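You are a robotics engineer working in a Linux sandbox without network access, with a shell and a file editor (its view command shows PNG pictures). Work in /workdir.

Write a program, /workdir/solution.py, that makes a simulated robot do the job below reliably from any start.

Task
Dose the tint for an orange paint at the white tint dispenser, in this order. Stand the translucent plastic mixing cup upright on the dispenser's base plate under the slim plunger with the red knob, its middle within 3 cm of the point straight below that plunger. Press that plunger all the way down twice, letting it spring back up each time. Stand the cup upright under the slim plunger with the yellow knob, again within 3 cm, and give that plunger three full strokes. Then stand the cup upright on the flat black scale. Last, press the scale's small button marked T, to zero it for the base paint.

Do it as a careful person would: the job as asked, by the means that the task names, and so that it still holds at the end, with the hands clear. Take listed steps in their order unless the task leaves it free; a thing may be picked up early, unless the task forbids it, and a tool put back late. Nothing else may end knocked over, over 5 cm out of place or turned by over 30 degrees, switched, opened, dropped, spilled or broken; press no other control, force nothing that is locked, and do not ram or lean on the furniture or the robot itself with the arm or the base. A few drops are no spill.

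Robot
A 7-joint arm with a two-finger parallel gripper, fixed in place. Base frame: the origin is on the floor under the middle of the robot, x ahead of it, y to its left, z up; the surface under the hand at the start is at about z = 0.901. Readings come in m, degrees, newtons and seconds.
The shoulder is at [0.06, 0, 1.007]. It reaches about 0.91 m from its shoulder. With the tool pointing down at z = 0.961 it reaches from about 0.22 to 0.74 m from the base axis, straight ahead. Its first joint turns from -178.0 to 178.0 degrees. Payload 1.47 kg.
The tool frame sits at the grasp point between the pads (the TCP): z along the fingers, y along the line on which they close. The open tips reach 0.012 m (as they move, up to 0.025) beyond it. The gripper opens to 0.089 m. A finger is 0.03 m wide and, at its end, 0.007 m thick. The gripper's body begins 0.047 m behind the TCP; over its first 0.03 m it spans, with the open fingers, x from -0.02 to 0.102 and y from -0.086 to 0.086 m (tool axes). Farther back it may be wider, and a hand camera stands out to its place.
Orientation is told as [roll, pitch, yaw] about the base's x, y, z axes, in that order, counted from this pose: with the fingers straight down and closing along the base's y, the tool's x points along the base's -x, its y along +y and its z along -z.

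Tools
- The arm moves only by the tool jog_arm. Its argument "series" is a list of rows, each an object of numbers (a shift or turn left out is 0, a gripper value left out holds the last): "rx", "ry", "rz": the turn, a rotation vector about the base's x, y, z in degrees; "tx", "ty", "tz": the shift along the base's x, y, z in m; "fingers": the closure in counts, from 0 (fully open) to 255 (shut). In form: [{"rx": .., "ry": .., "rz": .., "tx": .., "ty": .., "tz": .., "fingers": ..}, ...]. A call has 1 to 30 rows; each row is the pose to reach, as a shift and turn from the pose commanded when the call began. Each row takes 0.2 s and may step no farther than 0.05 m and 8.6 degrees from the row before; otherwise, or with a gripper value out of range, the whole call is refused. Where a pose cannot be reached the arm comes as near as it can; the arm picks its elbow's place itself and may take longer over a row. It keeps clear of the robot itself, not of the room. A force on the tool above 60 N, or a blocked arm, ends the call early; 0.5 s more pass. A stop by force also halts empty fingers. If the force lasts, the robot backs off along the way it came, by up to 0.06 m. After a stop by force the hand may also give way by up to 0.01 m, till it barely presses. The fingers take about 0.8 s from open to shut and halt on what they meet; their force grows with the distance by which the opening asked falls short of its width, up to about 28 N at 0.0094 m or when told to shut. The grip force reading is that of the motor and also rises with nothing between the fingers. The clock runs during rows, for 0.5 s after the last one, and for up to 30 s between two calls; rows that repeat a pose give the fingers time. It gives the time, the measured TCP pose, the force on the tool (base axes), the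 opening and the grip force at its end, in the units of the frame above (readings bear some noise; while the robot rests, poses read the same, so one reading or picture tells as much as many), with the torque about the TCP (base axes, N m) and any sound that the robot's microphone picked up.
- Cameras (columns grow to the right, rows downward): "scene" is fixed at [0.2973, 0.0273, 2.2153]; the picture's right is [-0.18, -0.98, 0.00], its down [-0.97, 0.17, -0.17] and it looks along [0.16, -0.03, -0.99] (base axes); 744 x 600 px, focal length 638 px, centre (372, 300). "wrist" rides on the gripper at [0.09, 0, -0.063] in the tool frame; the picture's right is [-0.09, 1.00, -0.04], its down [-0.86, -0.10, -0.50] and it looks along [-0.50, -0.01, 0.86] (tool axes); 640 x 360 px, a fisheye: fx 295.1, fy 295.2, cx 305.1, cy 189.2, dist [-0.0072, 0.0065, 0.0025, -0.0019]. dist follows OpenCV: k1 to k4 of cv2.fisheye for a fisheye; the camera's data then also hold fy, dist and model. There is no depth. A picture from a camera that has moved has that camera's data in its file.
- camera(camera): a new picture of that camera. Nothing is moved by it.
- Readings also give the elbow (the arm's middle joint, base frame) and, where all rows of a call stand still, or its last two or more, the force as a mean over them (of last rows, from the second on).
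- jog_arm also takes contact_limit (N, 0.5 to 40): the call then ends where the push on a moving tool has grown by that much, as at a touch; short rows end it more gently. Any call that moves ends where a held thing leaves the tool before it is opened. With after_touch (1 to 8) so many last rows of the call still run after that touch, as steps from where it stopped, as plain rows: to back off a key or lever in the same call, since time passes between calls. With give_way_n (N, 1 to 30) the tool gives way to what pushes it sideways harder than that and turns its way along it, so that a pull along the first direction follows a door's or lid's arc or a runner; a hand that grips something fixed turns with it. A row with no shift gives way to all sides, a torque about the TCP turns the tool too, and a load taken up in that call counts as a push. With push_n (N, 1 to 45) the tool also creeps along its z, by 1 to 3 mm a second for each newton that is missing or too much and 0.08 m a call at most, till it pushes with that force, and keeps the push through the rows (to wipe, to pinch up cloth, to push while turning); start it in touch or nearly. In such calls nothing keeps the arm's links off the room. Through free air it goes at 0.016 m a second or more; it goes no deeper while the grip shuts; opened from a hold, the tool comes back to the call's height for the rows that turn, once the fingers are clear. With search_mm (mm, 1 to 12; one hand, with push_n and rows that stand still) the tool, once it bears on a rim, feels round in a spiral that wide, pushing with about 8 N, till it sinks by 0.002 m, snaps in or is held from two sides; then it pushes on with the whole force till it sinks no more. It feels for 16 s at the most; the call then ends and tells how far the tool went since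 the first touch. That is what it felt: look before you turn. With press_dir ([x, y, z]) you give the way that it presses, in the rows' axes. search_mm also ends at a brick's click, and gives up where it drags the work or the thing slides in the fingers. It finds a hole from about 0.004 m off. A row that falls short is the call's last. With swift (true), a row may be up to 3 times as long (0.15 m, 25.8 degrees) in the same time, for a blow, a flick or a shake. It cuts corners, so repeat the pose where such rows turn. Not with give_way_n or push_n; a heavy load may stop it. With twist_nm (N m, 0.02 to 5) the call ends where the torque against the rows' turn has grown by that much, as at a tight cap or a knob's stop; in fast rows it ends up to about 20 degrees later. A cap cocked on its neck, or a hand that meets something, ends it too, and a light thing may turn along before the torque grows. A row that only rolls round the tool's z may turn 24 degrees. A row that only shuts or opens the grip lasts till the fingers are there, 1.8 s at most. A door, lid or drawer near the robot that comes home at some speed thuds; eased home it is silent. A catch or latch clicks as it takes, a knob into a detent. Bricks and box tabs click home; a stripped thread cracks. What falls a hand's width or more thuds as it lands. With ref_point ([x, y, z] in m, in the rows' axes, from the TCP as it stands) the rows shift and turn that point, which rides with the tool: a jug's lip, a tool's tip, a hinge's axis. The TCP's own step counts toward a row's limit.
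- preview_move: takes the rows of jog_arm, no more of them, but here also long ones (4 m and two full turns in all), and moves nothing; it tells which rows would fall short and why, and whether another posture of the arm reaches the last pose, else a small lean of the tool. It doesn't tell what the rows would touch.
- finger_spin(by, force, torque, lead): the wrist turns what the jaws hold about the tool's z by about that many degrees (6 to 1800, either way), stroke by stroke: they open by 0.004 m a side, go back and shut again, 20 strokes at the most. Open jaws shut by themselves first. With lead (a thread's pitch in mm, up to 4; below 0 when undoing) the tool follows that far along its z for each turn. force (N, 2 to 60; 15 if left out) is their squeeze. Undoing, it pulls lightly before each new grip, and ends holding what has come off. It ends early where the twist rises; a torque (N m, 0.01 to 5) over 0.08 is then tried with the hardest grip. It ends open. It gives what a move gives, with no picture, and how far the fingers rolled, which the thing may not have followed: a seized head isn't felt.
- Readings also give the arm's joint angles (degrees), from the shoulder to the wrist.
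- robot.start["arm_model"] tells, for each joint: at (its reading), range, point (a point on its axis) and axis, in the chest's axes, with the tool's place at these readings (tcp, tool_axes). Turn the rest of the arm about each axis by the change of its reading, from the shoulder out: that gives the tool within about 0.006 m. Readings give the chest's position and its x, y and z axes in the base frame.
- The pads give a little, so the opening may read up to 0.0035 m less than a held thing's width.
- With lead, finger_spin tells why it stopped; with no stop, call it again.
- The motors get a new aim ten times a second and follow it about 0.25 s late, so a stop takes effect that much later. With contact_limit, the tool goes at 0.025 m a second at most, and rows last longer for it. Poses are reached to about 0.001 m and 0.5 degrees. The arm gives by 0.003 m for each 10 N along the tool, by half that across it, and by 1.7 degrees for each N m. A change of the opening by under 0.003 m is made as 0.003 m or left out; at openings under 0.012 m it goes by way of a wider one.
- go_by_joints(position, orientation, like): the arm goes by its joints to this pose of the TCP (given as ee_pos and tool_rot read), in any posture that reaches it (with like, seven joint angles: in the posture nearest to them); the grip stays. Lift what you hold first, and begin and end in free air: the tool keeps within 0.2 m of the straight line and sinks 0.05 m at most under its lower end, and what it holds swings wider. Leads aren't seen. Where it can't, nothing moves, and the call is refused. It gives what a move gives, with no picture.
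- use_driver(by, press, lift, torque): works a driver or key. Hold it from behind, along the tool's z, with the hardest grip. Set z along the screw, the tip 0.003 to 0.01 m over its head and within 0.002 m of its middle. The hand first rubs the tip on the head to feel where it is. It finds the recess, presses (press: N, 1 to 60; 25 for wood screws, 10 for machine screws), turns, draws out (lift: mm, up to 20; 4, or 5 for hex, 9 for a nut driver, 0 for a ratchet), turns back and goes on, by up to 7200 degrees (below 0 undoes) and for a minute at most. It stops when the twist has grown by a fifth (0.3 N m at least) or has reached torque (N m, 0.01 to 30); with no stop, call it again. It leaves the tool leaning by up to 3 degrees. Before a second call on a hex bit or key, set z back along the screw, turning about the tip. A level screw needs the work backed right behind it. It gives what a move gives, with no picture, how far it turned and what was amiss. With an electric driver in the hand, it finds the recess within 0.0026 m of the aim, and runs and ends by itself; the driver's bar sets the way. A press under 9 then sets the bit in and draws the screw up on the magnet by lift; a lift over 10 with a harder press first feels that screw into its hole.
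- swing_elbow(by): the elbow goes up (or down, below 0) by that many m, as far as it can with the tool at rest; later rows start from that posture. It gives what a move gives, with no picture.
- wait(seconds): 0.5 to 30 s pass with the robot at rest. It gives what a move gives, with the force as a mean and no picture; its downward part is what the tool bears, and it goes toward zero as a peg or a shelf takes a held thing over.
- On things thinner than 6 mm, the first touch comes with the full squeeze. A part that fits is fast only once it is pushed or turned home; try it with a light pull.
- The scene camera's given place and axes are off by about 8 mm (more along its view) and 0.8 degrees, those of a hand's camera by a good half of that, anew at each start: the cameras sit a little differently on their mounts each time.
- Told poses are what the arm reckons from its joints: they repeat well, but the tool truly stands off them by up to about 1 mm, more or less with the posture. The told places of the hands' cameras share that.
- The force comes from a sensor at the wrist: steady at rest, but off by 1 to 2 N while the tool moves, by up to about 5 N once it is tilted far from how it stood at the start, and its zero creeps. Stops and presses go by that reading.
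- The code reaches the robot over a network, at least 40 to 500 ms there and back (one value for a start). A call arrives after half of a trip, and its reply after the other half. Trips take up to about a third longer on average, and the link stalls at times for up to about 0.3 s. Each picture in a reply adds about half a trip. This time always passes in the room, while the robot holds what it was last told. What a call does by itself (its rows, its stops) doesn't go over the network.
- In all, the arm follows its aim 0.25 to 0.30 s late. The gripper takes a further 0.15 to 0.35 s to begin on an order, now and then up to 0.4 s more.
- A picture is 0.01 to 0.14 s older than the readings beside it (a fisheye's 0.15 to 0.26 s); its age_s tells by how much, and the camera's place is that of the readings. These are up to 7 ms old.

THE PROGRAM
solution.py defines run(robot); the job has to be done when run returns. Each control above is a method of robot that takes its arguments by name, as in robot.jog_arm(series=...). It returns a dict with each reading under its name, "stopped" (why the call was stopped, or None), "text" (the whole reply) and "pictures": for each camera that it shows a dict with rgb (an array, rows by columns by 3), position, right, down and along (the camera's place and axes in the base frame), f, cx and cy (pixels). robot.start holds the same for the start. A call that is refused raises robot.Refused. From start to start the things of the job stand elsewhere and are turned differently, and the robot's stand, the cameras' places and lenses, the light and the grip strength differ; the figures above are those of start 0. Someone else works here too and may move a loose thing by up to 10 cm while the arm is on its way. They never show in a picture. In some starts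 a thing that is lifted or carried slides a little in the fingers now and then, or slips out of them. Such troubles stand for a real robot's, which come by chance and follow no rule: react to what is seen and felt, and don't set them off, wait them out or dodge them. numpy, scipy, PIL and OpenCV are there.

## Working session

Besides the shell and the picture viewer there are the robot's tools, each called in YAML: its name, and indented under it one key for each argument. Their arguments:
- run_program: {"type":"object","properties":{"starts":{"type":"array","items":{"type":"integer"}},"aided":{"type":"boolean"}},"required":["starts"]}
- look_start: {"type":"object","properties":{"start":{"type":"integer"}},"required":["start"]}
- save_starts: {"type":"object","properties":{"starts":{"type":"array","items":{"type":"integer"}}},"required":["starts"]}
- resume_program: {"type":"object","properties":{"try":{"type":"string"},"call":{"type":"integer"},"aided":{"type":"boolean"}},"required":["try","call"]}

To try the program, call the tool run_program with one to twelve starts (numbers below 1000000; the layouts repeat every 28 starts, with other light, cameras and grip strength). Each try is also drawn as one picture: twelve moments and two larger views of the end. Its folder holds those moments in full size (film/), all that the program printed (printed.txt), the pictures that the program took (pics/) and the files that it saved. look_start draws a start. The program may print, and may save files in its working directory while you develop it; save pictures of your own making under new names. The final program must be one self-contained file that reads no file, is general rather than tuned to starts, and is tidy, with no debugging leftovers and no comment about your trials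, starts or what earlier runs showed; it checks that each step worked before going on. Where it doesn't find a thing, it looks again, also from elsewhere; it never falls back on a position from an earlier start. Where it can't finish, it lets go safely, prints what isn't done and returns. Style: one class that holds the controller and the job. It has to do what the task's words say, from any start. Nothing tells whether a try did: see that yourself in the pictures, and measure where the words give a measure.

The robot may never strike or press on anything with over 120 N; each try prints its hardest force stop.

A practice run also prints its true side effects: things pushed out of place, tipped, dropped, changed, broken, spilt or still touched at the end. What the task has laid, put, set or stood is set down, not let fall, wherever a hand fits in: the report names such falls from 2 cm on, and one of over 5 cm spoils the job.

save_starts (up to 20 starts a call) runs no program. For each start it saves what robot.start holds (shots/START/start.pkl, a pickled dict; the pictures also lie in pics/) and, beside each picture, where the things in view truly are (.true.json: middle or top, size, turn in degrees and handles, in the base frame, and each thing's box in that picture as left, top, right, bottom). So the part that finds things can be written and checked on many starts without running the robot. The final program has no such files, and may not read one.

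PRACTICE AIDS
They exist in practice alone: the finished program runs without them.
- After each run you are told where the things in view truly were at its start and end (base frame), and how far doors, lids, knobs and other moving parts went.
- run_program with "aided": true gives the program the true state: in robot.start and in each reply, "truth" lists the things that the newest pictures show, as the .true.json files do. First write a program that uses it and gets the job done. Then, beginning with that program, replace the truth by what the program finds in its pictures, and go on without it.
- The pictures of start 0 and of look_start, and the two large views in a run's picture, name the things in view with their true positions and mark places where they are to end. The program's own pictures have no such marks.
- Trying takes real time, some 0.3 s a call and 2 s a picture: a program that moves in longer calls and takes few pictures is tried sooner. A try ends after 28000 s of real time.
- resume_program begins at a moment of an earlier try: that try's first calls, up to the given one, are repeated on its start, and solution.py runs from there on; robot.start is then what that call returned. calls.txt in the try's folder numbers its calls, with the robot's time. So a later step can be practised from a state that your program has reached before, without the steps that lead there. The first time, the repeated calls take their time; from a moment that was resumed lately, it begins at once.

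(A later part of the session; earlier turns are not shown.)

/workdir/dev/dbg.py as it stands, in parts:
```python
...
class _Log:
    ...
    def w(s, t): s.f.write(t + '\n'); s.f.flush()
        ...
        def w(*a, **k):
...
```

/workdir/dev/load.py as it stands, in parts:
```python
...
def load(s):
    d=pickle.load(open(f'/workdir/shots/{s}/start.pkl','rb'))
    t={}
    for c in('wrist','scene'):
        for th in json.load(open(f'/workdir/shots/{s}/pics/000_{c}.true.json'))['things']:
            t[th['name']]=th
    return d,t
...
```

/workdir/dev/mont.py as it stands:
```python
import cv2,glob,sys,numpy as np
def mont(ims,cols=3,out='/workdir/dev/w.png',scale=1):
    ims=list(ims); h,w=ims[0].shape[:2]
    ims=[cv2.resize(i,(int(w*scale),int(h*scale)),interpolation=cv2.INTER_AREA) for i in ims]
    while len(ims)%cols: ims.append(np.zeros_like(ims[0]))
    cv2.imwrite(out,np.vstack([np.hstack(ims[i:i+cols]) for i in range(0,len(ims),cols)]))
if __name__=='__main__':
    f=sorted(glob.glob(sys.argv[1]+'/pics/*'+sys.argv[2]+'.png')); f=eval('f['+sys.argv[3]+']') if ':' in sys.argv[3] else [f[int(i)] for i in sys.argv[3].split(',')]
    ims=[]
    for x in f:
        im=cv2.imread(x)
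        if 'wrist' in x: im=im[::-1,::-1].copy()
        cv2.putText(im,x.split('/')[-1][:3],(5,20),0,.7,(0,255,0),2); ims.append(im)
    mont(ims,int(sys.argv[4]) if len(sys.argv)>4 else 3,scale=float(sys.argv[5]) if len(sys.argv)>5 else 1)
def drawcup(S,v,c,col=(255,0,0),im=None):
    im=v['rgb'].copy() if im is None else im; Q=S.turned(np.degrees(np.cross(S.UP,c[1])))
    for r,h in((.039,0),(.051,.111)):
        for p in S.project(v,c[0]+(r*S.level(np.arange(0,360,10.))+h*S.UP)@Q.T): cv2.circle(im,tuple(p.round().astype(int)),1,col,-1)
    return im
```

run_program:
  starts: [201,202,203,204,205,206,207,208]
  aided: true

```text
start 201: the program ran to its end; ended at 292 s after 217 calls; force stops 0; side effects: none; picture: runs/024_start201/film.png
truly, at the start (base frame, m): mixing cup middle [0.367, 0.265, 0.963], turned -19.0 degrees; tint dispenser stand top [0.619, 0.297, 0.919], turned -43.0 degrees; red tint plunger middle [0.481, 0.413, 1.277], slid to -0.0 (shut 0.0, open 0.016); yellow tint plunger middle [0.568, 0.331, 1.277], slid to -0.0 (shut 0.0, open 0.016); paint scale pan top [0.164, 0.472, 0.925], turned -43.0 degrees; paint scale tare button middle [0.134, 0.359, 0.926], slid to -0.0 (shut 0.0, open 0.002); paint tin lid middle [0.508, 0.119, 1.017], turned -60.0 degrees; paddle stick middle [0.362, 0.12, 0.91], turned -45.0 degrees; white base tin middle [0.508, 0.119, 0.961], turned -60.0 degrees; eggshell paint tin middle [0.596, -0.016, 0.971], turned -1.0 degrees; blue tint plunger middle [0.656, 0.248, 1.277], slid to -0.0 (shut 0.0, open 0.016); air vent cover middle [0.233, 0.29, 0.917], turned -133.0 degrees; black tint plunger middle [0.743, 0.166, 1.277], slid to -0.0 (shut 0.0, open 0.016)
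truly, at the end (base frame, m): mixing cup middle [0.167, 0.476, 0.981], turned -3.0 degrees; tint dispenser stand top [0.619, 0.297, 0.919], turned -43.0 degrees; red tint plunger middle [0.481, 0.413, 1.277], slid to -0.0 (shut 0.0, open 0.016); yellow tint plunger middle [0.568, 0.331, 1.277], slid to -0.0 (shut 0.0, open 0.016); paint scale pan top [0.164, 0.472, 0.925], turned -43.0 degrees; paint scale tare button middle [0.134, 0.359, 0.926], slid to -0.0 (shut 0.0, open 0.002); paint scale middle [0.152, 0.459, 0.916], turned -43.0 degrees; air vent cover middle [0.233, 0.29, 0.917], turned -133.0 degrees; label printer print button middle [0.384, 0.616, 1.013], slid to -0.0 (shut 0.0, open 0.004); label printer power switch middle [0.326, 0.671, 1.01], turned to -12.0 degrees (shut -12.0, open 12.0); spray booth fan switch middle [0.028, 0.604, 1.378], turned to -12.0 degrees (shut -12.0, open 12.0); paddle stick middle [0.362, 0.12, 0.91], turned -45.0 degrees
truly, parts that move: red tint plunger slides from 0 (shut) to 16 (open) mm: -0 at the start, -0 to 16 on the way, -0 at the end; yellow tint plunger slides from 0 (shut) to 16 (open) mm: -0 at the start, -0 to 16 on the way, -0 at the end; paint scale tare button slides from 0 (shut) to 2 (open) mm: -0 at the start, -0 to 2 on the way, -0 at the end; blue tint plunger slides from 0 (shut) to 16 (open) mm: -0 at the start, -0 to -0 on the way, -0 at the end; black tint plunger slides from 0 (shut) to 16 (open) mm: -0 at the start, -0 to -0 on the way, -0 at the end; spray booth fan switch turns from -12 (shut) to 12 (open) degrees: -12 at the start, -12 to -12 on the way, -12 at the end; label printer print button slides from 0 (shut) to 4 (open) mm: -0 at the start, -0 to -0 on the way, -0 at the end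; label printer power switch turns from -12 (shut) to 12 (open) degrees: -12 at the start, -12 to -12 on the way, -12 at the end
Done: find the dispenser.
Done: find the cup.
The cup stands 6 mm from the point below the red plunger.
The red plunger went down 16.0 mm.
The red plunger went down 15.9 mm.
Done: dose the red tint.
The cup stands 5 mm from the point below the yellow plunger.
The yellow plunger went down 17.3 mm.
The yellow plunger went down 17.2 mm.
The yellow plunger went down 17.0 mm.
Done: dose the yellow tint.
Done: stand the cup on the scale.
Done: zero the scale.

start 202: the program ran to its end; ended at 308 s after 277 calls; force stops 0; side effects: none; picture: runs/024_start202/film.png
truly, at the start (base frame, m): mixing cup middle [0.501, 0.202, 0.962], turned -121.0 degrees; tint dispenser stand top [0.622, 0.339, 0.919], turned -39.0 degrees; red tint plunger middle [0.475, 0.443, 1.276], slid to -0.0 (shut 0.0, open 0.016); yellow tint plunger middle [0.569, 0.368, 1.276], slid to -0.0 (shut 0.0, open 0.016); paint scale pan top [0.245, 0.393, 0.925], turned -35.0 degrees; paint scale tare button middle [0.231, 0.276, 0.926], slid to -0.0 (shut 0.0, open 0.002); paddle stick middle [0.47, 0.086, 0.909], turned -47.0 degrees; air vent cover middle [0.335, 0.222, 0.917], turned -129.0 degrees; paint tin lid middle [0.624, 0.079, 1.017], turned -54.0 degrees; white base tin middle [0.624, 0.079, 0.96], turned -54.0 degrees; blue tint plunger middle [0.662, 0.294, 1.276], slid to -0.0 (shut 0.0, open 0.016)
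truly, at the end (base frame, m): mixing cup middle [0.246, 0.396, 0.98], turned -113.0 degrees; tint dispenser stand top [0.622, 0.339, 0.919], turned -39.0 degrees; red tint plunger middle [0.475, 0.443, 1.276], slid to -0.0 (shut 0.0, open 0.016); yellow tint plunger middle [0.569, 0.368, 1.276], slid to -0.0 (shut 0.0, open 0.016); paint scale pan top [0.245, 0.393, 0.925], turned -35.0 degrees; paint scale tare button middle [0.231, 0.276, 0.926], slid to -0.0 (shut 0.0, open 0.002); paint scale middle [0.235, 0.378, 0.916], turned -35.0 degrees; air vent cover middle [0.335, 0.222, 0.917], turned -129.0 degrees; paddle stick middle [0.47, 0.086, 0.909], turned -47.0 degrees; label printer print button middle [0.361, 0.637, 1.013], slid to -0.0 (shut 0.0, open 0.004); label printer power switch middle [0.299, 0.687, 1.01], turned to -12.0 degrees (shut -12.0, open 12.0); paint tin lid middle [0.624, 0.079, 1.017], turned -54.0 degrees
truly, parts that move: red tint plunger slides from 0 (shut) to 16 (open) mm: -0 at the start, -0 to 16 on the way, -0 at the end; yellow tint plunger slides from 0 (shut) to 16 (open) mm: -0 at the start, -0 to 16 on the way, -0 at the end; paint scale tare button slides from 0 (shut) to 2 (open) mm: -0 at the start, -0 to 2 on the way, -0 at the end; blue tint plunger slides from 0 (shut) to 16 (open) mm: -0 at the start, -0 to -0 on the way, -0 at the end; black tint plunger slides from 0 (shut) to 16 (open) mm: -0 at the start, -0 to -0 on the way, -0 at the end; label printer print button slides from 0 (shut) to 4 (open) mm: -0 at the start, -0 to -0 on the way, -0 at the end; label printer power switch turns from -12 (shut) to 12 (open) degrees: -12 at the start, -12 to -12 on the way, -12 at the end; label printer lid turns from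 0 (shut) to 100 (open) degrees: -0 at the start, -0 to -0 on the way, -0 at the end
Done: find the dispenser.
Done: find the cup.
The cup stands 7 mm from the point below the red plunger.
The red plunger went down 17.9 mm.
The red plunger went down 18.0 mm.
Done: dose the red tint.
The cup stands 2 mm from the point below the yellow plunger.
The yellow plunger went down 21.1 mm.
The yellow plunger went down 21.0 mm.
The yellow plunger went down 21.0 mm.
Done: dose the yellow tint.
Done: stand the cup on the scale.
Stopped: the scale does not read zero. Not done: zero the scale.

start 203: the program ran to its end; ended at 261 s after 227 calls; force stops 0; side effects: none; picture: runs/024_start203/film.png
truly, at the start (base frame, m): mixing cup middle [0.247, 0.346, 0.953], turned -114.0 degrees; tint dispenser stand top [0.404, 0.509, 0.91], turned -46.0 degrees; red tint plunger middle [0.272, 0.632, 1.267], slid to -0.0 (shut 0.0, open 0.016); yellow tint plunger middle [0.355, 0.545, 1.267], slid to -0.0 (shut 0.0, open 0.016); paint scale pan top [0.035, 0.611, 0.916], turned -47.0 degrees; paint scale tare button middle [-0.004, 0.5, 0.917], slid to -0.0 (shut 0.0, open 0.002); eggshell paint tin middle [0.441, 0.122, 0.962], turned -11.0 degrees; paint tin lid middle [0.371, 0.25, 1.008], turned -75.0 degrees; white base tin middle [0.371, 0.25, 0.951], turned -75.0 degrees; paint shaker door middle [0.67, -0.07, 1.143], turned to 0.0 degrees (shut 0.0, open 105.0); black tint plunger middle [0.521, 0.372, 1.267], slid to -0.0 (shut 0.0, open 0.016); paddle stick middle [0.202, 0.271, 0.9], turned -46.0 degrees; blue tint plunger middle [0.438, 0.459, 1.267], slid to -0.0 (shut 0.0, open 0.016)
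truly, at the end (base frame, m): mixing cup middle [0.037, 0.61, 0.971], turned -64.0 degrees; tint dispenser stand top [0.404, 0.509, 0.91], turned -46.0 degrees; red tint plunger middle [0.272, 0.632, 1.267], slid to -0.0 (shut 0.0, open 0.016); yellow tint plunger middle [0.355, 0.545, 1.267], slid to -0.0 (shut 0.0, open 0.016); paint scale pan top [0.035, 0.611, 0.916], turned -47.0 degrees; paint scale tare button middle [-0.004, 0.5, 0.917], slid to -0.0 (shut 0.0, open 0.002); paint scale middle [0.022, 0.599, 0.907], turned -47.0 degrees; air vent cover middle [0.113, 0.442, 0.908], turned -138.0 degrees; paddle stick middle [0.202, 0.271, 0.9], turned -46.0 degrees; label printer print button middle [0.184, 0.838, 1.004], slid to -0.0 (shut 0.0, open 0.004); label printer power switch middle [0.129, 0.896, 1.001], turned to -12.0 degrees (shut -12.0, open 12.0)
truly, parts that move: red tint plunger slides from 0 (shut) to 16 (open) mm: -0 at the start, -0 to 16 on the way, -0 at the end; yellow tint plunger slides from 0 (shut) to 16 (open) mm: -0 at the start, -0 to 16 on the way, -0 at the end; paint scale tare button slides from 0 (shut) to 2 (open) mm: -0 at the start, -0 to 2 on the way, -0 at the end; paint shaker door turns from 0 (shut) to 105 (open) degrees: 0 at the start, 0 to 0 on the way, 0 at the end; black tint plunger slides from 0 (shut) to 16 (open) mm: -0 at the start, -0 to -0 on the way, -0 at the end; blue tint plunger slides from 0 (shut) to 16 (open) mm: -0 at the start, -0 to -0 on the way, -0 at the end; label printer print button slides from 0 (shut) to 4 (open) mm: -0 at the start, -0 to -0 on the way, -0 at the end; label printer power switch turns from -12 (shut) to 12 (open) degrees: -12 at the start, -12 to -12 on the way, -12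 at the end
Done: find the dispenser.
Done: find the cup.
The cup stands 6 mm from the point below the red plunger.
The red plunger went down 17.1 mm.
The red plunger went down 17.1 mm.
Done: dose the red tint.
The cup stands 6 mm from the point below the yellow plunger.
The yellow plunger went down 16.5 mm.
The yellow plunger went down 16.5 mm.
The yellow plunger went down 16.5 mm.
Done: dose the yellow tint.
Done: stand the cup on the scale.
Done: zero the scale.

start 204: the program ran to its end; ended at 223 s after 214 calls; force stops 0; side effects: none; picture: runs/024_start204/film.png
truly, at the start (base frame, m): mixing cup middle [0.411, 0.414, 0.946], turned -69.0 degrees; tint dispenser stand top [0.665, 0.226, 0.903], turned -49.0 degrees; red tint plunger middle [0.54, 0.355, 1.261], slid to -0.0 (shut 0.0, open 0.016); yellow tint plunger middle [0.619, 0.264, 1.261], slid to -0.0 (shut 0.0, open 0.016); paint scale pan top [0.218, 0.435, 0.909], turned -51.0 degrees; paint scale tare button middle [0.172, 0.327, 0.91], slid to -0.0 (shut 0.0, open 0.002); paint tin lid middle [0.531, 0.081, 1.002], turned -53.0 degrees; paddle stick middle [0.378, 0.098, 0.894], turned -52.0 degrees; white base tin middle [0.531, 0.081, 0.945], turned -53.0 degrees; blue tint plunger middle [0.697, 0.174, 1.261], slid to -0.0 (shut 0.0, open 0.016); eggshell paint tin middle [0.601, -0.073, 0.955], turned -65.0 degrees; air vent cover middle [0.269, 0.277, 0.901], turned -137.0 degrees
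truly, at the end (base frame, m): mixing cup middle [0.22, 0.435, 0.964], turned -50.0 degrees; tint dispenser stand top [0.665, 0.226, 0.903], turned -49.0 degrees; red tint plunger middle [0.54, 0.355, 1.261], slid to -0.0 (shut 0.0, open 0.016); yellow tint plunger middle [0.619, 0.264, 1.261], slid to -0.0 (shut 0.0, open 0.016); paint scale pan top [0.218, 0.435, 0.909], turned -51.0 degrees; paint scale tare button middle [0.173, 0.327, 0.91], slid to -0.0 (shut 0.0, open 0.002); paint scale middle [0.204, 0.424, 0.9], turned -51.0 degrees; air vent cover middle [0.269, 0.277, 0.901], turned -137.0 degrees; paddle stick middle [0.378, 0.098, 0.894], turned -52.0 degrees; label printer print button middle [0.463, 0.566, 0.997], slid to -0.0 (shut 0.0, open 0.004); spray booth fan switch middle [0.108, 0.59, 1.362], turned to -12.0 degrees (shut -12.0, open 12.0); label printer power switch middle [0.411, 0.627, 0.994], turned to -12.0 degrees (shut -12.0, open 12.0); paint tin lid middle [0.531, 0.081, 1.002], turned -53.0 degrees
truly, parts that move: red tint plunger slides from 0 (shut) to 16 (open) mm: -0 at the start, -0 to 16 on the way, -0 at the end; yellow tint plunger slides from 0 (shut) to 16 (open) mm: -0 at the start, -0 to 16 on the way, -0 at the end; paint scale tare button slides from 0 (shut) to 2 (open) mm: -0 at the start, -0 to 2 on the way, -0 at the end; blue tint plunger slides from 0 (shut) to 16 (open) mm: -0 at the start, -0 to -0 on the way, -0 at the end; spray booth fan switch turns from -12 (shut) to 12 (open) degrees: -12 at the start, -12 to -12 on the way, -12 at the end; label printer print button slides from 0 (shut) to 4 (open) mm: -0 at the start, -0 to -0 on the way, -0 at the end; label printer power switch turns from -12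 (shut) to 12 (open) degrees: -12 at the start, -12 to -12 on the way, -12 at the end; label printer lid turns from 0 (shut) to 100 (open) degrees: -0 at the start, -0 to -0 on the way, -0 at the end
Done: find the dispenser.
Done: find the cup.
The cup stands 18 mm from the point below the red plunger.
The red plunger went down 15.2 mm.
The red plunger went down 15.2 mm.
Done: dose the red tint.
The cup stands 4 mm from the point below the yellow plunger.
The yellow plunger went down 17.6 mm.
The yellow plunger went down 17.5 mm.
The yellow plunger went down 17.3 mm.
Done: dose the yellow tint.
Done: stand the cup on the scale.
Done: zero the scale.

start 205: the program ran to its end; ended at 216 s after 206 calls; force stops 0; side effects: none; picture: runs/024_start205/film.png
truly, at the start (base frame, m): mixing cup middle [0.412, 0.219, 0.954], turned -150.0 degrees; tint dispenser stand top [0.641, 0.317, 0.911], turned -42.0 degrees; red tint plunger middle [0.501, 0.431, 1.268], slid to -0.0 (shut 0.0, open 0.016); yellow tint plunger middle [0.59, 0.35, 1.268], slid to -0.0 (shut 0.0, open 0.016); paint scale pan top [0.173, 0.48, 0.917], turned -55.0 degrees; paint scale tare button middle [0.119, 0.376, 0.918], slid to -0.0 (shut 0.0, open 0.002); paint tin lid middle [0.53, 0.131, 1.009], turned 5.0 degrees; paddle stick middle [0.365, 0.149, 0.901], turned -42.0 degrees; white base tin middle [0.53, 0.131, 0.952], turned 5.0 degrees; eggshell paint tin middle [0.622, 0.011, 0.963], turned -75.0 degrees; air vent cover middle [0.261, 0.306, 0.909], turned -137.0 degrees; blue tint plunger middle [0.679, 0.269, 1.268], slid to -0.0 (shut 0.0, open 0.016)
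truly, at the end (base frame, m): mixing cup middle [0.174, 0.48, 0.972], turned -117.0 degrees; tint dispenser stand top [0.641, 0.317, 0.911], turned -42.0 degrees; red tint plunger middle [0.501, 0.431, 1.268], slid to -0.0 (shut 0.0, open 0.016); yellow tint plunger middle [0.59, 0.35, 1.268], slid to -0.0 (shut 0.0, open 0.016); paint scale pan top [0.173, 0.481, 0.917], turned -55.0 degrees; paint scale tare button middle [0.119, 0.376, 0.918], slid to -0.0 (shut 0.0, open 0.002); paint scale middle [0.158, 0.471, 0.908], turned -55.0 degrees; air vent cover middle [0.261, 0.306, 0.909], turned -137.0 degrees; spray booth fan switch middle [0.044, 0.612, 1.37], turned to -12.0 degrees (shut -12.0, open 12.0); label printer print button middle [0.399, 0.631, 1.005], slid to -0.0 (shut 0.0, open 0.004); label printer power switch middle [0.341, 0.685, 1.002], turned to -12.0 degrees (shut -12.0, open 12.0); paddle stick middle [0.365, 0.149, 0.901], turned -42.0 degrees
truly, parts that move: red tint plunger slides from 0 (shut) to 16 (open) mm: -0 at the start, -0 to 16 on the way, -0 at the end; yellow tint plunger slides from 0 (shut) to 16 (open) mm: -0 at the start, -0 to 16 on the way, -0 at the end; paint scale tare button slides from 0 (shut) to 2 (open) mm: -0 at the start, -0 to 2 on the way, -0 at the end; blue tint plunger slides from 0 (shut) to 16 (open) mm: -0 at the start, -0 to -0 on the way, -0 at the end; spray booth fan switch turns from -12 (shut) to 12 (open) degrees: -12 at the start, -12 to -12 on the way, -12 at the end; label printer print button slides from 0 (shut) to 4 (open) mm: -0 at the start, -0 to -0 on the way, -0 at the end; black tint plunger slides from 0 (shut) to 16 (open) mm: -0 at the start, -0 to -0 on the way, -0 at the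 end; label printer power switch turns from -12 (shut) to 12 (open) degrees: -12 at the start, -12 to -12 on the way, -12 at the end
Done: find the dispenser.
Done: find the cup.
The cup stands 4 mm from the point below the red plunger.
The red plunger went down 15.8 mm.
The red plunger went down 15.8 mm.
Done: dose the red tint.
The cup stands 6 mm from the point below the yellow plunger.
The yellow plunger went down 16.8 mm.
The yellow plunger went down 16.9 mm.
The yellow plunger went down 16.8 mm.
Done: dose the yellow tint.
Done: stand the cup on the scale.
Done: zero the scale.

start 206: the program ran to its end; ended at 266 s after 226 calls; force stops 0; side effects: none; picture: runs/024_start206/film.png
truly, at the start (base frame, m): mixing cup middle [0.476, 0.111, 0.963], turned 71.0 degrees; tint dispenser stand top [0.662, -0.05, 0.92], turned -91.0 degrees; red tint plunger middle [0.656, 0.13, 1.277], slid to -0.0 (shut 0.0, open 0.016); yellow tint plunger middle [0.653, 0.01, 1.277], slid to -0.0 (shut 0.0, open 0.016); paint scale pan top [0.48, 0.419, 0.926], turned -98.0 degrees; paint scale tare button middle [0.37, 0.378, 0.927], slid to -0.0 (shut 0.0, open 0.002); paint tin lid middle [0.449, -0.06, 1.018], turned -107.0 degrees; blue tint plunger middle [0.651, -0.11, 1.277], slid to -0.0 (shut 0.0, open 0.016); white base tin middle [0.449, -0.06, 0.961], turned -107.0 degrees; paddle stick middle [0.355, 0.078, 0.91], turned -91.0 degrees; air vent cover middle [0.399, 0.27, 0.918], turned 168.0 degrees; black tint plunger middle [0.648, -0.23, 1.277], slid to -0.0 (shut 0.0, open 0.016); eggshell paint tin middle [0.414, -0.217, 0.972], turned -87.0 degrees
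truly, at the end (base frame, m): mixing cup middle [0.48, 0.418, 0.981], turned 95.0 degrees; tint dispenser stand top [0.662, -0.05, 0.92], turned -91.0 degrees; red tint plunger middle [0.656, 0.13, 1.277], slid to -0.0 (shut 0.0, open 0.016); yellow tint plunger middle [0.653, 0.01, 1.277], slid to -0.0 (shut 0.0, open 0.016); paint scale pan top [0.48, 0.419, 0.926], turned -98.0 degrees; paint scale tare button middle [0.37, 0.378, 0.927], slid to -0.0 (shut 0.0, open 0.002); paint scale middle [0.463, 0.421, 0.917], turned -98.0 degrees; air vent cover middle [0.399, 0.27, 0.918], turned 168.0 degrees; paddle stick middle [0.355, 0.078, 0.91], turned -91.0 degrees; spray booth fan switch middle [0.494, 0.594, 1.378], turned to -12.0 degrees (shut -12.0, open 12.0); label printer print button middle [0.741, 0.338, 1.013], slid to -0.0 (shut 0.0, open 0.004); label printer power switch middle [0.743, 0.418, 1.011], turned to -12.0 degrees (shut -12.0, open 12.0)
truly, parts that move: red tint plunger slides from 0 (shut) to 16 (open) mm: -0 at the start, -0 to 16 on the way, -0 at the end; yellow tint plunger slides from 0 (shut) to 16 (open) mm: -0 at the start, -0 to 16 on the way, -0 at the end; paint scale tare button slides from 0 (shut) to 2 (open) mm: -0 at the start, -0 to 2 on the way, -0 at the end; blue tint plunger slides from 0 (shut) to 16 (open) mm: -0 at the start, -0 to -0 on the way, -0 at the end; black tint plunger slides from 0 (shut) to 16 (open) mm: -0 at the start, -0 to -0 on the way, -0 at the end; spray booth fan switch turns from -12 (shut) to 12 (open) degrees: -12 at the start, -12 to -12 on the way, -12 at the end; label printer print button slides from 0 (shut) to 4 (open) mm: -0 at the start, -0 to -0 on the way, -0 at the end; label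 printer power switch turns from -12 (shut) to 12 (open) degrees: -12 at the start, -12 to -12 on the way, -12 at the end
Done: find the dispenser.
Done: find the cup.
The cup stands 8 mm from the point below the red plunger.
The red plunger went down 16.8 mm.
The red plunger went down 17.1 mm.
Done: dose the red tint.
The cup stands 8 mm from the point below the yellow plunger.
The yellow plunger went down 15.3 mm.
The yellow plunger went down 15.3 mm.
The yellow plunger went down 15.2 mm.
Done: dose the yellow tint.
Done: stand the cup on the scale.
Done: zero the scale.

start 207: the program ran to its end; ended at 182 s after 234 calls; force stops 0; side effects: none; picture: runs/024_start207/film.png
truly, at the start (base frame, m): mixing cup middle [0.44, 0.009, 0.96], turned -178.0 degrees; tint dispenser stand top [0.638, 0.007, 0.917], turned -84.0 degrees; red tint plunger middle [0.609, 0.185, 1.274], slid to -0.0 (shut 0.0, open 0.016); yellow tint plunger middle [0.622, 0.065, 1.274], slid to -0.0 (shut 0.0, open 0.016); paint scale pan top [0.396, 0.327, 0.923], turned -86.0 degrees; paint scale tare button middle [0.295, 0.266, 0.924], slid to -0.0 (shut 0.0, open 0.002); blue tint plunger middle [0.635, -0.054, 1.274], slid to -0.0 (shut 0.0, open 0.016); air vent cover middle [0.357, 0.138, 0.915], turned 154.0 degrees; paint tin lid middle [0.444, -0.175, 1.015], turned -111.0 degrees; black tint plunger middle [0.648, -0.173, 1.274], slid to -0.0 (shut 0.0, open 0.016); paddle stick middle [0.333, -0.048, 0.907], turned -84.0 degrees; paint scale middle [0.378, 0.326, 0.914], turned -86.0 degrees; white base tin middle [0.444, -0.175, 0.958], turned -111.0 degrees; label printer print button middle [0.665, 0.402, 1.011], slid to -0.0 (shut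 0.0, open 0.004)
truly, at the end (base frame, m): mixing cup middle [0.62, 0.063, 0.972], turned 175.0 degrees; tint dispenser stand top [0.638, 0.007, 0.917], turned -84.0 degrees; red tint plunger middle [0.609, 0.185, 1.274], slid to -0.0 (shut 0.0, open 0.016); yellow tint plunger middle [0.622, 0.065, 1.274], slid to -0.0 (shut 0.0, open 0.016); paint scale pan top [0.396, 0.327, 0.923], turned -86.0 degrees; paint scale tare button middle [0.295, 0.266, 0.924], slid to -0.0 (shut 0.0, open 0.002); air vent cover middle [0.357, 0.138, 0.915], turned 154.0 degrees; blue tint plunger middle [0.635, -0.054, 1.274], slid to -0.0 (shut 0.0, open 0.016); paint tin lid middle [0.444, -0.175, 1.015], turned -111.0 degrees; paddle stick middle [0.333, -0.048, 0.907], turned -84.0 degrees; white base tin middle [0.444, -0.175, 0.958], turned -111.0 degrees; paint scale middle [0.378, 0.326, 0.914], turned -86.0 degrees; black tint plunger middle [0.648, -0.173, 1.274], slid to -0.0 (shut 0.0, open 0.016); label printer print button middle [0.665, 0.402, 1.011], slid to -0.0 (shut 0.0, open 0.004)
truly, parts that move: red tint plunger slides from 0 (shut) to 16 (open) mm: -0 at the start, -0 to 16 on the way, -0 at the end; yellow tint plunger slides from 0 (shut) to 16 (open) mm: -0 at the start, -0 to 16 on the way, -0 at the end; paint scale tare button slides from 0 (shut) to 2 (open) mm: -0 at the start, -0 to -0 on the way, -0 at the end; blue tint plunger slides from 0 (shut) to 16 (open) mm: -0 at the start, -0 to -0 on the way, -0 at the end; black tint plunger slides from 0 (shut) to 16 (open) mm: -0 at the start, -0 to -0 on the way, -0 at the end; label printer print button slides from 0 (shut) to 4 (open) mm: -0 at the start, -0 to -0 on the way, -0 at the end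; label printer power switch turns from -12 (shut) to 12 (open) degrees: -12 at the start, -12 to -12 on the way, -12 at the end; label printer lid turns from 0 (shut) to 100 (open) degrees: -0 at the start, -0 to -0 on the way, -0 at the end
Done: find the dispenser.
Done: find the cup.
The cup stands 3 mm from the point below the red plunger.
The red plunger went down 16.4 mm.
The red plunger went down 16.0 mm.
Done: dose the red tint.
The cup stands 5 mm from the point below the yellow plunger.
The yellow plunger went down 15.1 mm.
The yellow plunger went down 15.2 mm.
The yellow plunger went down 15.2 mm.
Done: dose the yellow tint.
Stopped: the cup or its place is out of reach. Not done: stand the cup on the scale, zero the scale.

start 208: the program ran to its end; ended at 220 s after 220 calls; force stops 0; side effects: none; picture: runs/024_start208/film.png
truly, at the start (base frame, m): mixing cup middle [0.462, -0.157, 0.963], turned 145.0 degrees; tint dispenser stand top [0.524, -0.362, 0.92], turned -133.0 degrees; red tint plunger middle [0.64, -0.224, 1.278], slid to -0.0 (shut 0.0, open 0.016); yellow tint plunger middle [0.558, -0.312, 1.278], slid to -0.0 (shut 0.0, open 0.016); paint scale pan top [0.675, 0.089, 0.926], turned -138.0 degrees; paint scale tare button middle [0.565, 0.13, 0.927], slid to -0.0 (shut 0.0, open 0.002); air vent cover middle [0.507, 0.008, 0.918], turned 125.0 degrees; paddle stick middle [0.347, -0.098, 0.911], turned -133.0 degrees; paint scale middle [0.663, 0.102, 0.917], turned -138.0 degrees; paint tin lid middle [0.32, -0.275, 1.018], turned -155.0 degrees
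truly, at the end (base frame, m): mixing cup middle [0.676, 0.089, 0.981], turned -176.0 degrees; tint dispenser stand top [0.524, -0.362, 0.92], turned -133.0 degrees; red tint plunger middle [0.64, -0.224, 1.278], slid to -0.0 (shut 0.0, open 0.016); yellow tint plunger middle [0.558, -0.312, 1.278], slid to -0.0 (shut 0.0, open 0.016); paint scale pan top [0.675, 0.089, 0.926], turned -138.0 degrees; paint scale tare button middle [0.565, 0.13, 0.927], slid to -0.0 (shut 0.0, open 0.002); paint scale middle [0.663, 0.102, 0.917], turned -138.0 degrees; air vent cover middle [0.507, 0.008, 0.918], turned 125.0 degrees; paddle stick middle [0.347, -0.098, 0.911], turned -133.0 degrees; label printer print button middle [0.842, -0.126, 1.014], slid to -0.0 (shut 0.0, open 0.004); spray booth fan switch middle [0.829, 0.23, 1.379], turned to -12.0 degrees (shut -12.0, open 12.0); label printer power switch middle [0.897, -0.068, 1.011], turned to -12.0 degrees (shut -12.0, open 12.0)
truly, parts that move: red tint plunger slides from 0 (shut) to 16 (open) mm: -0 at the start, -0 to 16 on the way, -0 at the end; yellow tint plunger slides from 0 (shut) to 16 (open) mm: -0 at the start, -0 to 16 on the way, -0 at the end; paint scale tare button slides from 0 (shut) to 2 (open) mm: -0 at the start, -0 to 2 on the way, -0 at the end; blue tint plunger slides from 0 (shut) to 16 (open) mm: -0 at the start, -0 to -0 on the way, -0 at the end; black tint plunger slides from 0 (shut) to 16 (open) mm: -0 at the start, -0 to -0 on the way, -0 at the end; label printer print button slides from 0 (shut) to 4 (open) mm: -0 at the start, -0 to -0 on the way, -0 at the end; label printer power switch turns from -12 (shut) to 12 (open) degrees: -12 at the start, -12 to -12 on the way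, -12 at the end; label printer lid turns from 0 (shut) to 100 (open) degrees: -0 at the start, -0 to -0 on the way, -0 at the end
Done: find the dispenser.
Done: find the cup.
The cup is no longer where it was seen.
The cup stands 6 mm from the point below the red plunger.
The red plunger went down 17.0 mm.
The red plunger went down 17.2 mm.
Done: dose the red tint.
The cup stands 7 mm from the point below the yellow plunger.
The yellow plunger went down 15.5 mm.
The yellow plunger went down 15.4 mm.
The yellow plunger went down 15.5 mm.
Done: dose the yellow tint.
Done: stand the cup on the scale.
Done: zero the scale.
```

```bash
cd /workdir && cat > dev/lg.sh <<'E'
#!/bin/bash
# lg.sh RUN from to
awk -v a=$2 -v b=$3 '/^[0-9]/{n=$1} n>=a && n<=b' /workdir/runs/$1/log.txt | grep -v "picture jog_arm\|picture camera" | sed 's/jog_arm//; s/, /,/g; s/r=\[0,0,0\]//; s/array//g; s/  */ /g; s/the force on the tool changed by as much as was asked.*/CONTACT/; s/t=[0-9.]* //' | cut -c1-${4:-210}
E
chmod +x dev/lg.sh; echo 207; dev/lg.sh 024_start207 160 240 | awk '/SHORT/{c++; if(c%8!=1) next} {print}'; echo 202; dev/lg.sh 024_start202 1 14; grep knob_near runs/024_start202/log.txt;  dev/lg.sh 024_start202 195 300 | grep -v preview | head -50
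```

```text
207
160 weigh/find_scale/look_at/reachable preview_move n=1 d=[-190,339,-117] r=[17,36,8] SHORT
 scale_panel -> None
170 weigh/find_scale/look_at/reachable preview_move n=1 d=[-157,92,-118] r=[17,36,7] SHORT
178 weigh/find_scale/look_at/reachable preview_move n=1 d=[-148,111,-118] r=[21,34,-5] SHORT
186 weigh/find_scale/look_at/reachable preview_move n=1 d=[-135,128,-118] r=[25,32,-16] SHORT
188 weigh/find_scale/look_at/reachable preview_move n=1 d=[-131,132,-118] r=[25,31,-19] 
189 weigh/find_scale/look_at n=8 d=[-131,132,-118] r=[25,31,-19] 0 -> p=[0.3475,0.1804,1.2226] F=[-0.2,-0.9,0.0] gap=0.0884 J=[126,48,-136,93,28,113,-135] 
 scale_panel -> None
192 weigh/find_scale/look_at/reachable preview_move n=1 d=[42,-240,-1] r=[0,0,-6] 
193 weigh/find_scale/look_at n=9 d=[42,-240,-1] r=[0,0,-6] 0 -> p=[0.3907,-0.0596,1.2218] F=[-0.1,0.1,0.1] gap=0.0884 J=[117,35,-147,100,15,100,-154] 
 scale_panel -> None
196 weigh/find_scale/look_at/reachable preview_move n=1 d=[-149,441,-21] r=[-6,-8,43] 
197 weigh/find_scale/look_at n=16 d=[-149,441,-21] r=[-6,-8,43] 0 -> p=[0.2411,0.3808,1.2006] F=[0.1,-0.3,-0.1] gap=0.0884 J=[109,83,-157,84,72,138,-162] 
 scale_panel -> (([0.2921,0.3194,0.9249]),([0.2954,0.2634,0.9249]))
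202 weigh/find_cup/look_at/reachable preview_move n=1 d=[219,-294,-71] r=[-1,-1,-21] 
203 weigh/find_cup/look_at n=13 d=[219,-294,-71] r=[-1,-1,-21] 0 -> p=[0.4613,0.0869,1.1288] F=[0.0,-0.5,-0.2] gap=0.0884 J=[105,67,-131,116,46,91,-175] 
 fit_cup -> (([0.6195,0.0609,0.9166]),([0.,0.,1.])) mid [0.6195 0.0609 0.9716] TRUE [0.62,0.063,0.972] tilt 0
206 weigh/bring_cup/plan_pinch/reachable preview_move n=2 d=[129,-59,-111] r=[-12,-26,-10] 
211 weigh/bring_cup/plan_pinch/reachable preview_move n=2 d=[-66,194,-105] r=[-3,-29,30] SHORT
219 weigh/bring_cup/plan_pinch/reachable preview_move n=2 d=[-75,195,-105] r=[-6,-28,18] SHORT
227 weigh/bring_cup/plan_pinch/reachable preview_move n=2 d=[-84,198,-105] r=[-8,-28,7] SHORT
202
1 survey camera {'camera': 'scene'}
 knobs_from_above -> (([0.4587,0.457 ,1.28 ]),([0.5543,0.3817,1.28 ]))
2 survey/look_at/reachable preview_move n=1 d=[21,297,180] r=[9,-45,21] 
3 survey/look_at n=12 d=[21,297,180] r=[9,-45,21] 0 -> p=[0.3438,0.3446,1.4089] F=[-0.4,-0.3,-0.6] gap=0.0889 J=[58,-14,5,75,-27,83,-144] 
6 survey/look_at/reachable preview_move n=1 d=[-31,24,-35] r=[1,-7,-33] 
7 survey/look_at n=6 d=[-31,24,-35] r=[1,-7,-33] 0 -> p=[0.3127,0.3675,1.3743] F=[-1.0,-1.0,-0.4] gap=0.0889 J=[60,1,25,65,-56,108,-106] 
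10 survey/look_at/reachable preview_move n=1 d=[-19,-144,-164] r=[0,40,22] 
11 survey/look_at n=8 d=[-19,-144,-164] r=[0,40,22] 0 -> p=[0.2939,0.2236,1.2102] F=[-0.1,0.0,0.1] gap=0.0889 J=[61,-32,-7,108,-12,94,-140] 
 mount_error -> [-0.011 -0.0002 0.0037]
 knob_from_two_views -> [0.4777 0.443 1.2887]
 knob_from_two_views -> [0.561 0.369 1.2915]
14 measure_cup/find_cup/look_at/reachable preview_move n=1 d=[12,14,14] r=[0,2,-14] 
      knob_near -> [0.4773 0.4456 1.2876]
      knob_near -> [0.4773 0.4455 1.2879]
      knob_near -> [0.4773 0.4455 1.2879]
      knob_near -> [0.561  0.3699 1.2904]
      knob_near -> [0.561  0.3702 1.2901]
      knob_near -> [0.5609 0.3702 1.2905]
      knob_near -> [0.5609 0.3702 1.2905]
195 weigh/find_cup/look_at n=4 d=[57,89,38] r=[0,0,-3] 0 -> p=[0.18,0.3551,1.1481] F=[-0.2,-0.4,-0.8] gap=0.0884 J=[-40,42,145,118,-44,94,-102] 
 fit_cup -> (([0.2455,0.3966,0.9282]),([0.,0.,1.])) mid [0.2455 0.3966 0.9832] TRUE [0.246,0.396,0.98] tilt 0
199 tare/find_scale/look_at n=4 d=[-64,-86,-38] r=[0,0,8] 0 -> p=[0.1165,0.2684,1.1103] F=[0.0,-0.3,-0.1] gap=0.0884 J=[-43,58,160,136,-40,98,-97] 
 scale_panel -> (([0.1847,0.3081,0.9306]),([0.2298,0.2768,0.9306]))
203 tare n=5 d=[122,12,-3] r=[-5,9,-14] 255 -> p=[0.2391,0.2801,1.1069] F=[-0.4,0.1,-0.8] gap=0.0 J=[-46,56,142,124,-43,100,-102] 
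204 tare n=4 d=[0,0,-100] -> p=[0.2388,0.281,1.0078] F=[-0.3,-0.3,-0.3] gap=0.0 J=[-49,61,134,140,-50,89,-99] 
 scale_panel -> (([0.1878,0.307 ,0.9306]),([0.2311,0.2767,0.9306]))
207 tare/push_button n=3 d=[1,-1,-43] -> p=[0.2402,0.2799,0.9648] F=[-0.1,-0.2,-0.3] gap=0.0 J=[-50,62,129,146,-55,84,-97] 
208 tare/push_button n=1 d=[0,0,0] -> p=[0.2401,0.2801,0.9648] F=[-0.4,0.0,-0.4] gap=0.0 J=[-50,62,130,146,-55,84,-97] 
209 tare/push_button n=4 d=[0,0,-11] -> p=[0.2402,0.2801,0.9546] F=[0.1,0.1,-0.2] gap=0.0 J=[-50,62,128,147,-56,83,-96] 
210 tare/push_button n=1 d=[0,0,-3] -> p=[0.24,0.2805,0.9517] F=[0.1,-0.1,1.0] gap=0.0 J=[-50,61,128,148,-56,82,-96] click 
211 tare/push_button n=1 d=[0,0,-3] -> p=[0.2402,0.2804,0.951] F=[-0.3,-1.6,4.9] gap=0.0 J=[-50,61,128,148,-56,82,-96] 
212 tare/push_button n=1 d=[0,0,-3] -> p=[0.2402,0.2804,0.9508] F=[-0.7,-3.6,10.3] gap=0.0 J=[-50,61,128,148,-56,82,-96] 
213 tare/push_button n=4 d=[0,0,30] -> p=[0.2393,0.2807,0.9756] F=[0.2,-0.1,-0.2] gap=0.0 J=[-50,61,131,145,-54,85,-97] 
214 tare n=5 d=[-1,0,132] -> p=[0.2392,0.28,1.1071] F=[0.1,-0.2,-0.3] gap=0.0 J=[-47,56,142,125,-43,100,-103] 
215 tare wait {'seconds': 3} -> p=[0.2391,0.28,1.1071] F=[0.4,0.0,-0.3] gap=0.0 J=[-47,56,142,125,-43,100,-103] 
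 scale_panel -> (([0.1888,0.3078,0.9306]),([0.2326,0.2769,0.9306]))
 reads_zero -> False
219 tare/find_scale/look_at n=3 d=[-80,-37,3] r=[3,-9,0] 0 -> p=[0.16,0.2433,1.1102] F=[0.5,-0.6,0.0] gap=0.0889 J=[-50,59,160,136,-40,102,-91] 
 scale_panel -> (([0.1864,0.3066,0.9306]),([0.231 ,0.2754,0.9306]))
223 tare n=3 d=[80,35,-3] r=[-3,9,0] 255 -> p=[0.2395,0.279,1.1075] F=[0.2,-0.3,0.0] gap=0.0 J=[-47,55,142,125,-43,100,-103] 
224 tare n=4 d=[0,0,-100] -> p=[0.2393,0.2789,1.0064] F=[0.1,-0.2,-0.1] gap=0.0 J=[-49,61,135,141,-51,89,-98] 
 scale_panel -> (([0.1877,0.3067,0.9306]),([0.2309,0.2767,0.9306]))
227 tare/push_button n=3 d=[0,1,-41] -> p=[0.2404,0.2802,0.9655] F=[0.0,-0.1,0.0] gap=0.0 J=[-50,62,130,146,-55,84,-97] 
228 tare/push_button n=1 d=[-1,0,0] -> p=[0.2404,0.2804,0.9658] F=[-0.1,-0.1,-0.1] gap=0.0 J=[-50,62,130,146,-55,84,-97] 
229 tare/push_button n=4 d=[0,0,-11] -> p=[0.2393,0.2803,0.9542] F=[0.2,-0.1,-0.2] gap=0.0 J=[-51,62,128,148,-56,82,-96] 
230 tare/push_button n=1 d=[0,0,-3] -> p=[0.2393,0.2804,0.9518] F=[0.4,0.2,1.2] gap=0.0 J=[-51,62,128,148,-56,82,-96] click 
231 tare/push_button n=1 d=[0,0,-3] -> p=[0.2395,0.2804,0.9507] F=[-0.1,-1.5,5.8] gap=0.0 J=[-51,62,128,148,-56,82,-96] 
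232 tare/push_button n=1 d=[0,0,-3] -> p=[0.2395,0.2804,0.9506] F=[-0.4,-3.4,10.4] gap=0.0 J=[-51,62,128,148,-56,82,-96] 
233 tare/push_button n=4 d=[0,0,30] -> p=[0.2396,0.2806,0.9751] F=[0.3,0.3,-0.6] gap=0.0 J=[-50,62,131,145,-54,85,-97] 
234 tare n=5 d=[0,-2,132] -> p=[0.2401,0.279,1.1077] F=[0.3,-0.2,-0.2] gap=0.0 J=[-47,55,142,125,-43,100,-103] 
235 tare wait {'seconds': 3} -> p=[0.2399,0.2789,1.1072] F=[0.2,0.0,-0.1] gap=0.0 J=[-47,55,142,125,-43,100,-103] 
 scale_panel -> (([0.1888,0.3079,0.9306]),([0.2327,0.277 ,0.9306]))
 reads_zero -> False
239 tare/find_scale/look_at n=3 d=[-80,-37,3] r=[4,-9,0] 0 -> p=[0.1601,0.2418,1.1103] F=[0.0,-0.4,0.2] gap=0.0884 J=[-50,60,160,136,-40,102,-91] 
 scale_panel -> (([0.1864,0.3066,0.9306]),([0.231 ,0.2754,0.9306]))
243 tare n=3 d=[80,37,-3] r=[-4,9,0] 255 -> p=[0.2403,0.2788,1.1073] F=[0.4,-0.2,-0.1] gap=0.0 J=[-47,55,142,125,-43,100,-103] 
244 tare n=4 d=[0,0,-100] -> p=[0.2398,0.2792,1.0071] F=[0.0,0.2,-0.1] gap=0.0 J=[-50,61,135,141,-50,89,-99] 
 scale_panel -> (([0.1879,0.3067,0.9306]),([0.2312,0.2764,0.9306]))
247 tare/push_button n=3 d=[1,1,-42] -> p=[0.2402,0.2801,0.9654] F=[0.1,0.2,-0.2] gap=0.0 J=[-50,62,130,146,-55,84,-97] 
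248 tare/push_button n=1 d=[0,0,0] -> p=[0.2402,0.2801,0.9655] F=[0.2,0.2,-0.1] gap=0.0 J=[-51,61,130,146,-55,84,-97] 
249 tare/push_button n=4 d=[0,0,-11] -> p=[0.2407,0.2802,0.9536] F=[0.5,-0.2,0.0] gap=0.0 J=[-51,61,128,147,-56,82,-96] 
250 tare/push_button n=1 d=[0,0,-3] -> p=[0.2404,0.2805,0.9515] F=[0.4,0.2,1.4] gap=0.0 J=[-51,61,128,148,-56,82,-96] click 
251 tare/push_button n=1 d=[0,0,-3] -> p=[0.2404,0.2805,0.9509] F=[0.0,-1.3,5.7] gap=0.0 J=[-51,61,128,148,-56,82,-96] 
252 tare/push_button n=1 d=[0,0,-3] -> p=[0.2405,0.2807,0.9507] F=[-0.4,-3.2,12.0] gap=0.0 J=[-51,62,128,148,-56,82,-96] 
253 tare/push_button n=4 d=[0,0,30] -> p=[0.24,0.2798,0.9752] F=[0.4,-0.1,-0.4] gap=0.0 J=[-50,61,131,145,-54,85,-97] 
254 tare n=5 d=[0,-1,132] -> p=[0.24,0.2798,1.1075] F=[0.3,0.0,-0.3] gap=0.0 J=[-47,55,142,124,-43,100,-103] 
255 tare wait {'seconds': 3} -> p=[0.2402,0.2797,1.1071] F=[0.3,-0.2,-0.4] gap=0.0 J=[-47,55,142,125,-43,100,-103] 
 scale_panel -> (([0.1889,0.3081,0.9306]),([0.2328,0.2774,0.9306]))
 reads_zero -> False
```

```bash
cd /workdir && cat > dev/pv.py <<'E'
import sys,glob,numpy as np,cv2
sys.path.insert(0,'/workdir/dev')
from mont import mont
# pv.py RUN:call,call RUN:call ... cols scale
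ims=[]
for a in sys.argv[1:-2]:
    r,c=a.split(':')
    for n in c.split(','):
        f=glob.glob(f'/workdir/runs/{r}/pics/{int(n):03d}_*.png')[-1]; im=cv2.imread(f)
        if 'wrist' in f: im=im[::-1,::-1].copy()
        im=cv2.resize(im,(640,360)); cv2.putText(im,f'{r[-4:]}:{n}',(5,25),0,.8,(0,255,0),2); ims.append(im)
cols=int(sys.argv[-2]); s=float(sys.argv[-1])
while len(ims)%cols: ims.append(ims[0]*0)
M=np.vstack([np.hstack(ims[i:i+cols]) for i in range(0,len(ims),cols)])
cv2.imwrite('/workdir/dev/w.png',cv2.resize(M,None,fx=s,fy=s,interpolation=cv2.INTER_AREA))
E
python3 dev/pv.py 024_start202:5,9,13,217 2 1; python3 - <<'E'
import pickle
L=pickle.load(open('/workdir/runs/024_start207/log.pkl','rb'))
for r in L['rec']:
    if r[0] in (159,160,188,211,219,207,208): print(r[0],r[4]['text'])
E
dev/lg.sh 024_start207 100 160 | grep -v "stroke\|SHORT" | cut -c1-170
```

```text
159 would fall short: row 1 (row 1: the arm would meet the robot's body; short by 0.299 m and 81.0 degrees; another posture of the arm reaches the last pose)
160 would fall short: row 1 (row 1: the arm would meet the robot's body; short by 0.387 m and 39.0 degrees; another posture of the arm reaches the last pose)
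188 every row is in reach
207 would fall short: row 1, 2 (row 1: the arm would meet the robot's body; short by 0.212 m and 44.0 degrees; another posture of the arm reaches the last pose)
208 would fall short: row 1, 2 (row 1: the arm would meet the robot's body; short by 0.209 m and 46.0 degrees; another posture of the arm reaches the last pose)
211 would fall short: row 1, 2 (row 1: the arm would meet the robot's body; short by 0.216 m and 38.0 degrees; another posture of the arm reaches the last pose)
219 would fall short: row 1, 2 (row 1: the arm would meet the robot's body; short by 0.209 m and 29.0 degrees; another posture of the arm reaches the last pose)
100 dose/let_go n=1 d=[0,0,0] 130 -> p=[0.5889,0.0302,1.0176] F=[-0.3,-0.6,0.0] gap=0.0439 J=[124,18,-117,133,-46,27,-88] 
101 dose/let_go n=8 d=[-92,69,96] -> p=[0.496,0.0989,1.1133] F=[-0.5,-0.5,0.2] gap=0.0439 J=[159,34,-139,133,-26,47,-101] 
102 dose/find_cup/look_at/reachable preview_move n=1 d=[-36,-12,27] r=[12,26,13] 
103 dose/find_cup/look_at n=6 d=[-36,-12,27] r=[12,26,13] 0 -> p=[0.4607,0.0864,1.1394] F=[0.1,-0.3,0.1] gap=0.0887 J=[152,32,-145,118,6,71,-145] 
 fit_cup -> (([0.6282,0.0583,0.9136]),([0.,0.,1.])) mid [0.6282 0.0583 0.9686] TRUE [0.62,0.063,0.972] tilt 0
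106 dose/pump n=7 d=[48,-35,201] r=[-14,-24,0] 255 -> p=[0.5087,0.0517,1.3407] F=[-0.2,-0.5,-0.2] gap=0.0 J=[143,31,-143,98,-7,65,-147] 
107 dose/pump n=4 d=[109,15,-5] -> p=[0.6173,0.0667,1.3368] F=[-0.4,-0.5,0.2] gap=0.0 J=[127,4,-112,78,-32,69,-131] 
108 dose/pump/lower_elbow swing_elbow {'by': -0.02} -> p=[0.6174,0.0683,1.3353] F=[-0.6,0.4,0.0] gap=0.0 J=[104,22,-107,80,-4,62,-146] 
109 dose/pump/lower_elbow swing_elbow {'by': -0.02} -> p=[0.617,0.0668,1.336] F=[-0.3,-0.2,0.2] gap=0.0 J=[97,32,-110,80,11,63,-155] 
110 dose/pump n=1 d=[0,0,-13] -> p=[0.6173,0.067,1.3231] F=[-0.3,-0.3,0.2] gap=0.0 J=[98,32,-111,83,11,62,-154] 
 knob_near -> [0.6257 0.0632 1.2834]
113 dose/pump n=1 d=[1,0,-1] -> p=[0.6181,0.0678,1.3224] F=[-0.4,-0.4,0.3] gap=0.0 J=[98,32,-111,83,11,61,-154] 
118 dose/pump n=1 d=[-1,0,0] -> p=[0.6171,0.0675,1.3223] F=[-0.4,-0.2,0.0] gap=0.0 J=[99,32,-111,83,10,61,-154] 
 knob_near -> [0.6257 0.0632 1.2837]
121 dose/pump n=1 d=[1,0,0] -> p=[0.6183,0.067,1.3224] F=[-0.6,0.0,0.2] gap=0.0 J=[99,32,-111,83,10,61,-154] 
126 dose/pump n=1 d=[0,0,0] -> p=[0.6181,0.0669,1.3231] F=[-0.5,-0.2,0.5] gap=0.0 J=[98,32,-111,83,11,61,-154] 
 knob_near -> [0.6259 0.0635 1.2835]
129 dose/pump n=1 d=[0,1,-1] -> p=[0.6178,0.068,1.3227] F=[-0.5,-0.2,0.5] gap=0.0 J=[98,32,-111,83,11,62,-154] 
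134 dose/pump n=1 d=[0,0,0] -> p=[0.6191,0.0675,1.3229] F=[-0.5,-0.4,0.2] gap=0.0 J=[98,32,-111,83,11,61,-154] 
 knob_near -> [0.6257 0.0632 1.2836]
137 dose/pump n=5 d=[-140,-19,18] -> p=[0.4783,0.0485,1.3392] F=[-0.3,-0.3,0.1] gap=0.0 J=[126,46,-142,102,15,67,-163] Traceback (most recent call last):
  File "/workdir/dev/pv.py", line 9, in <module>
    f=glob.glob(f'/workdir/runs/{r}/pics/{int(n):03d}_*.png')[-1]; im=cv2.imread(f)
      ~~~~~~~~~~~~~~~~~~~~~~~~~~~~~~~~~~~~~~~~~~~~~~~~~~~~~~~^^^^
IndexError: list index out of range
```

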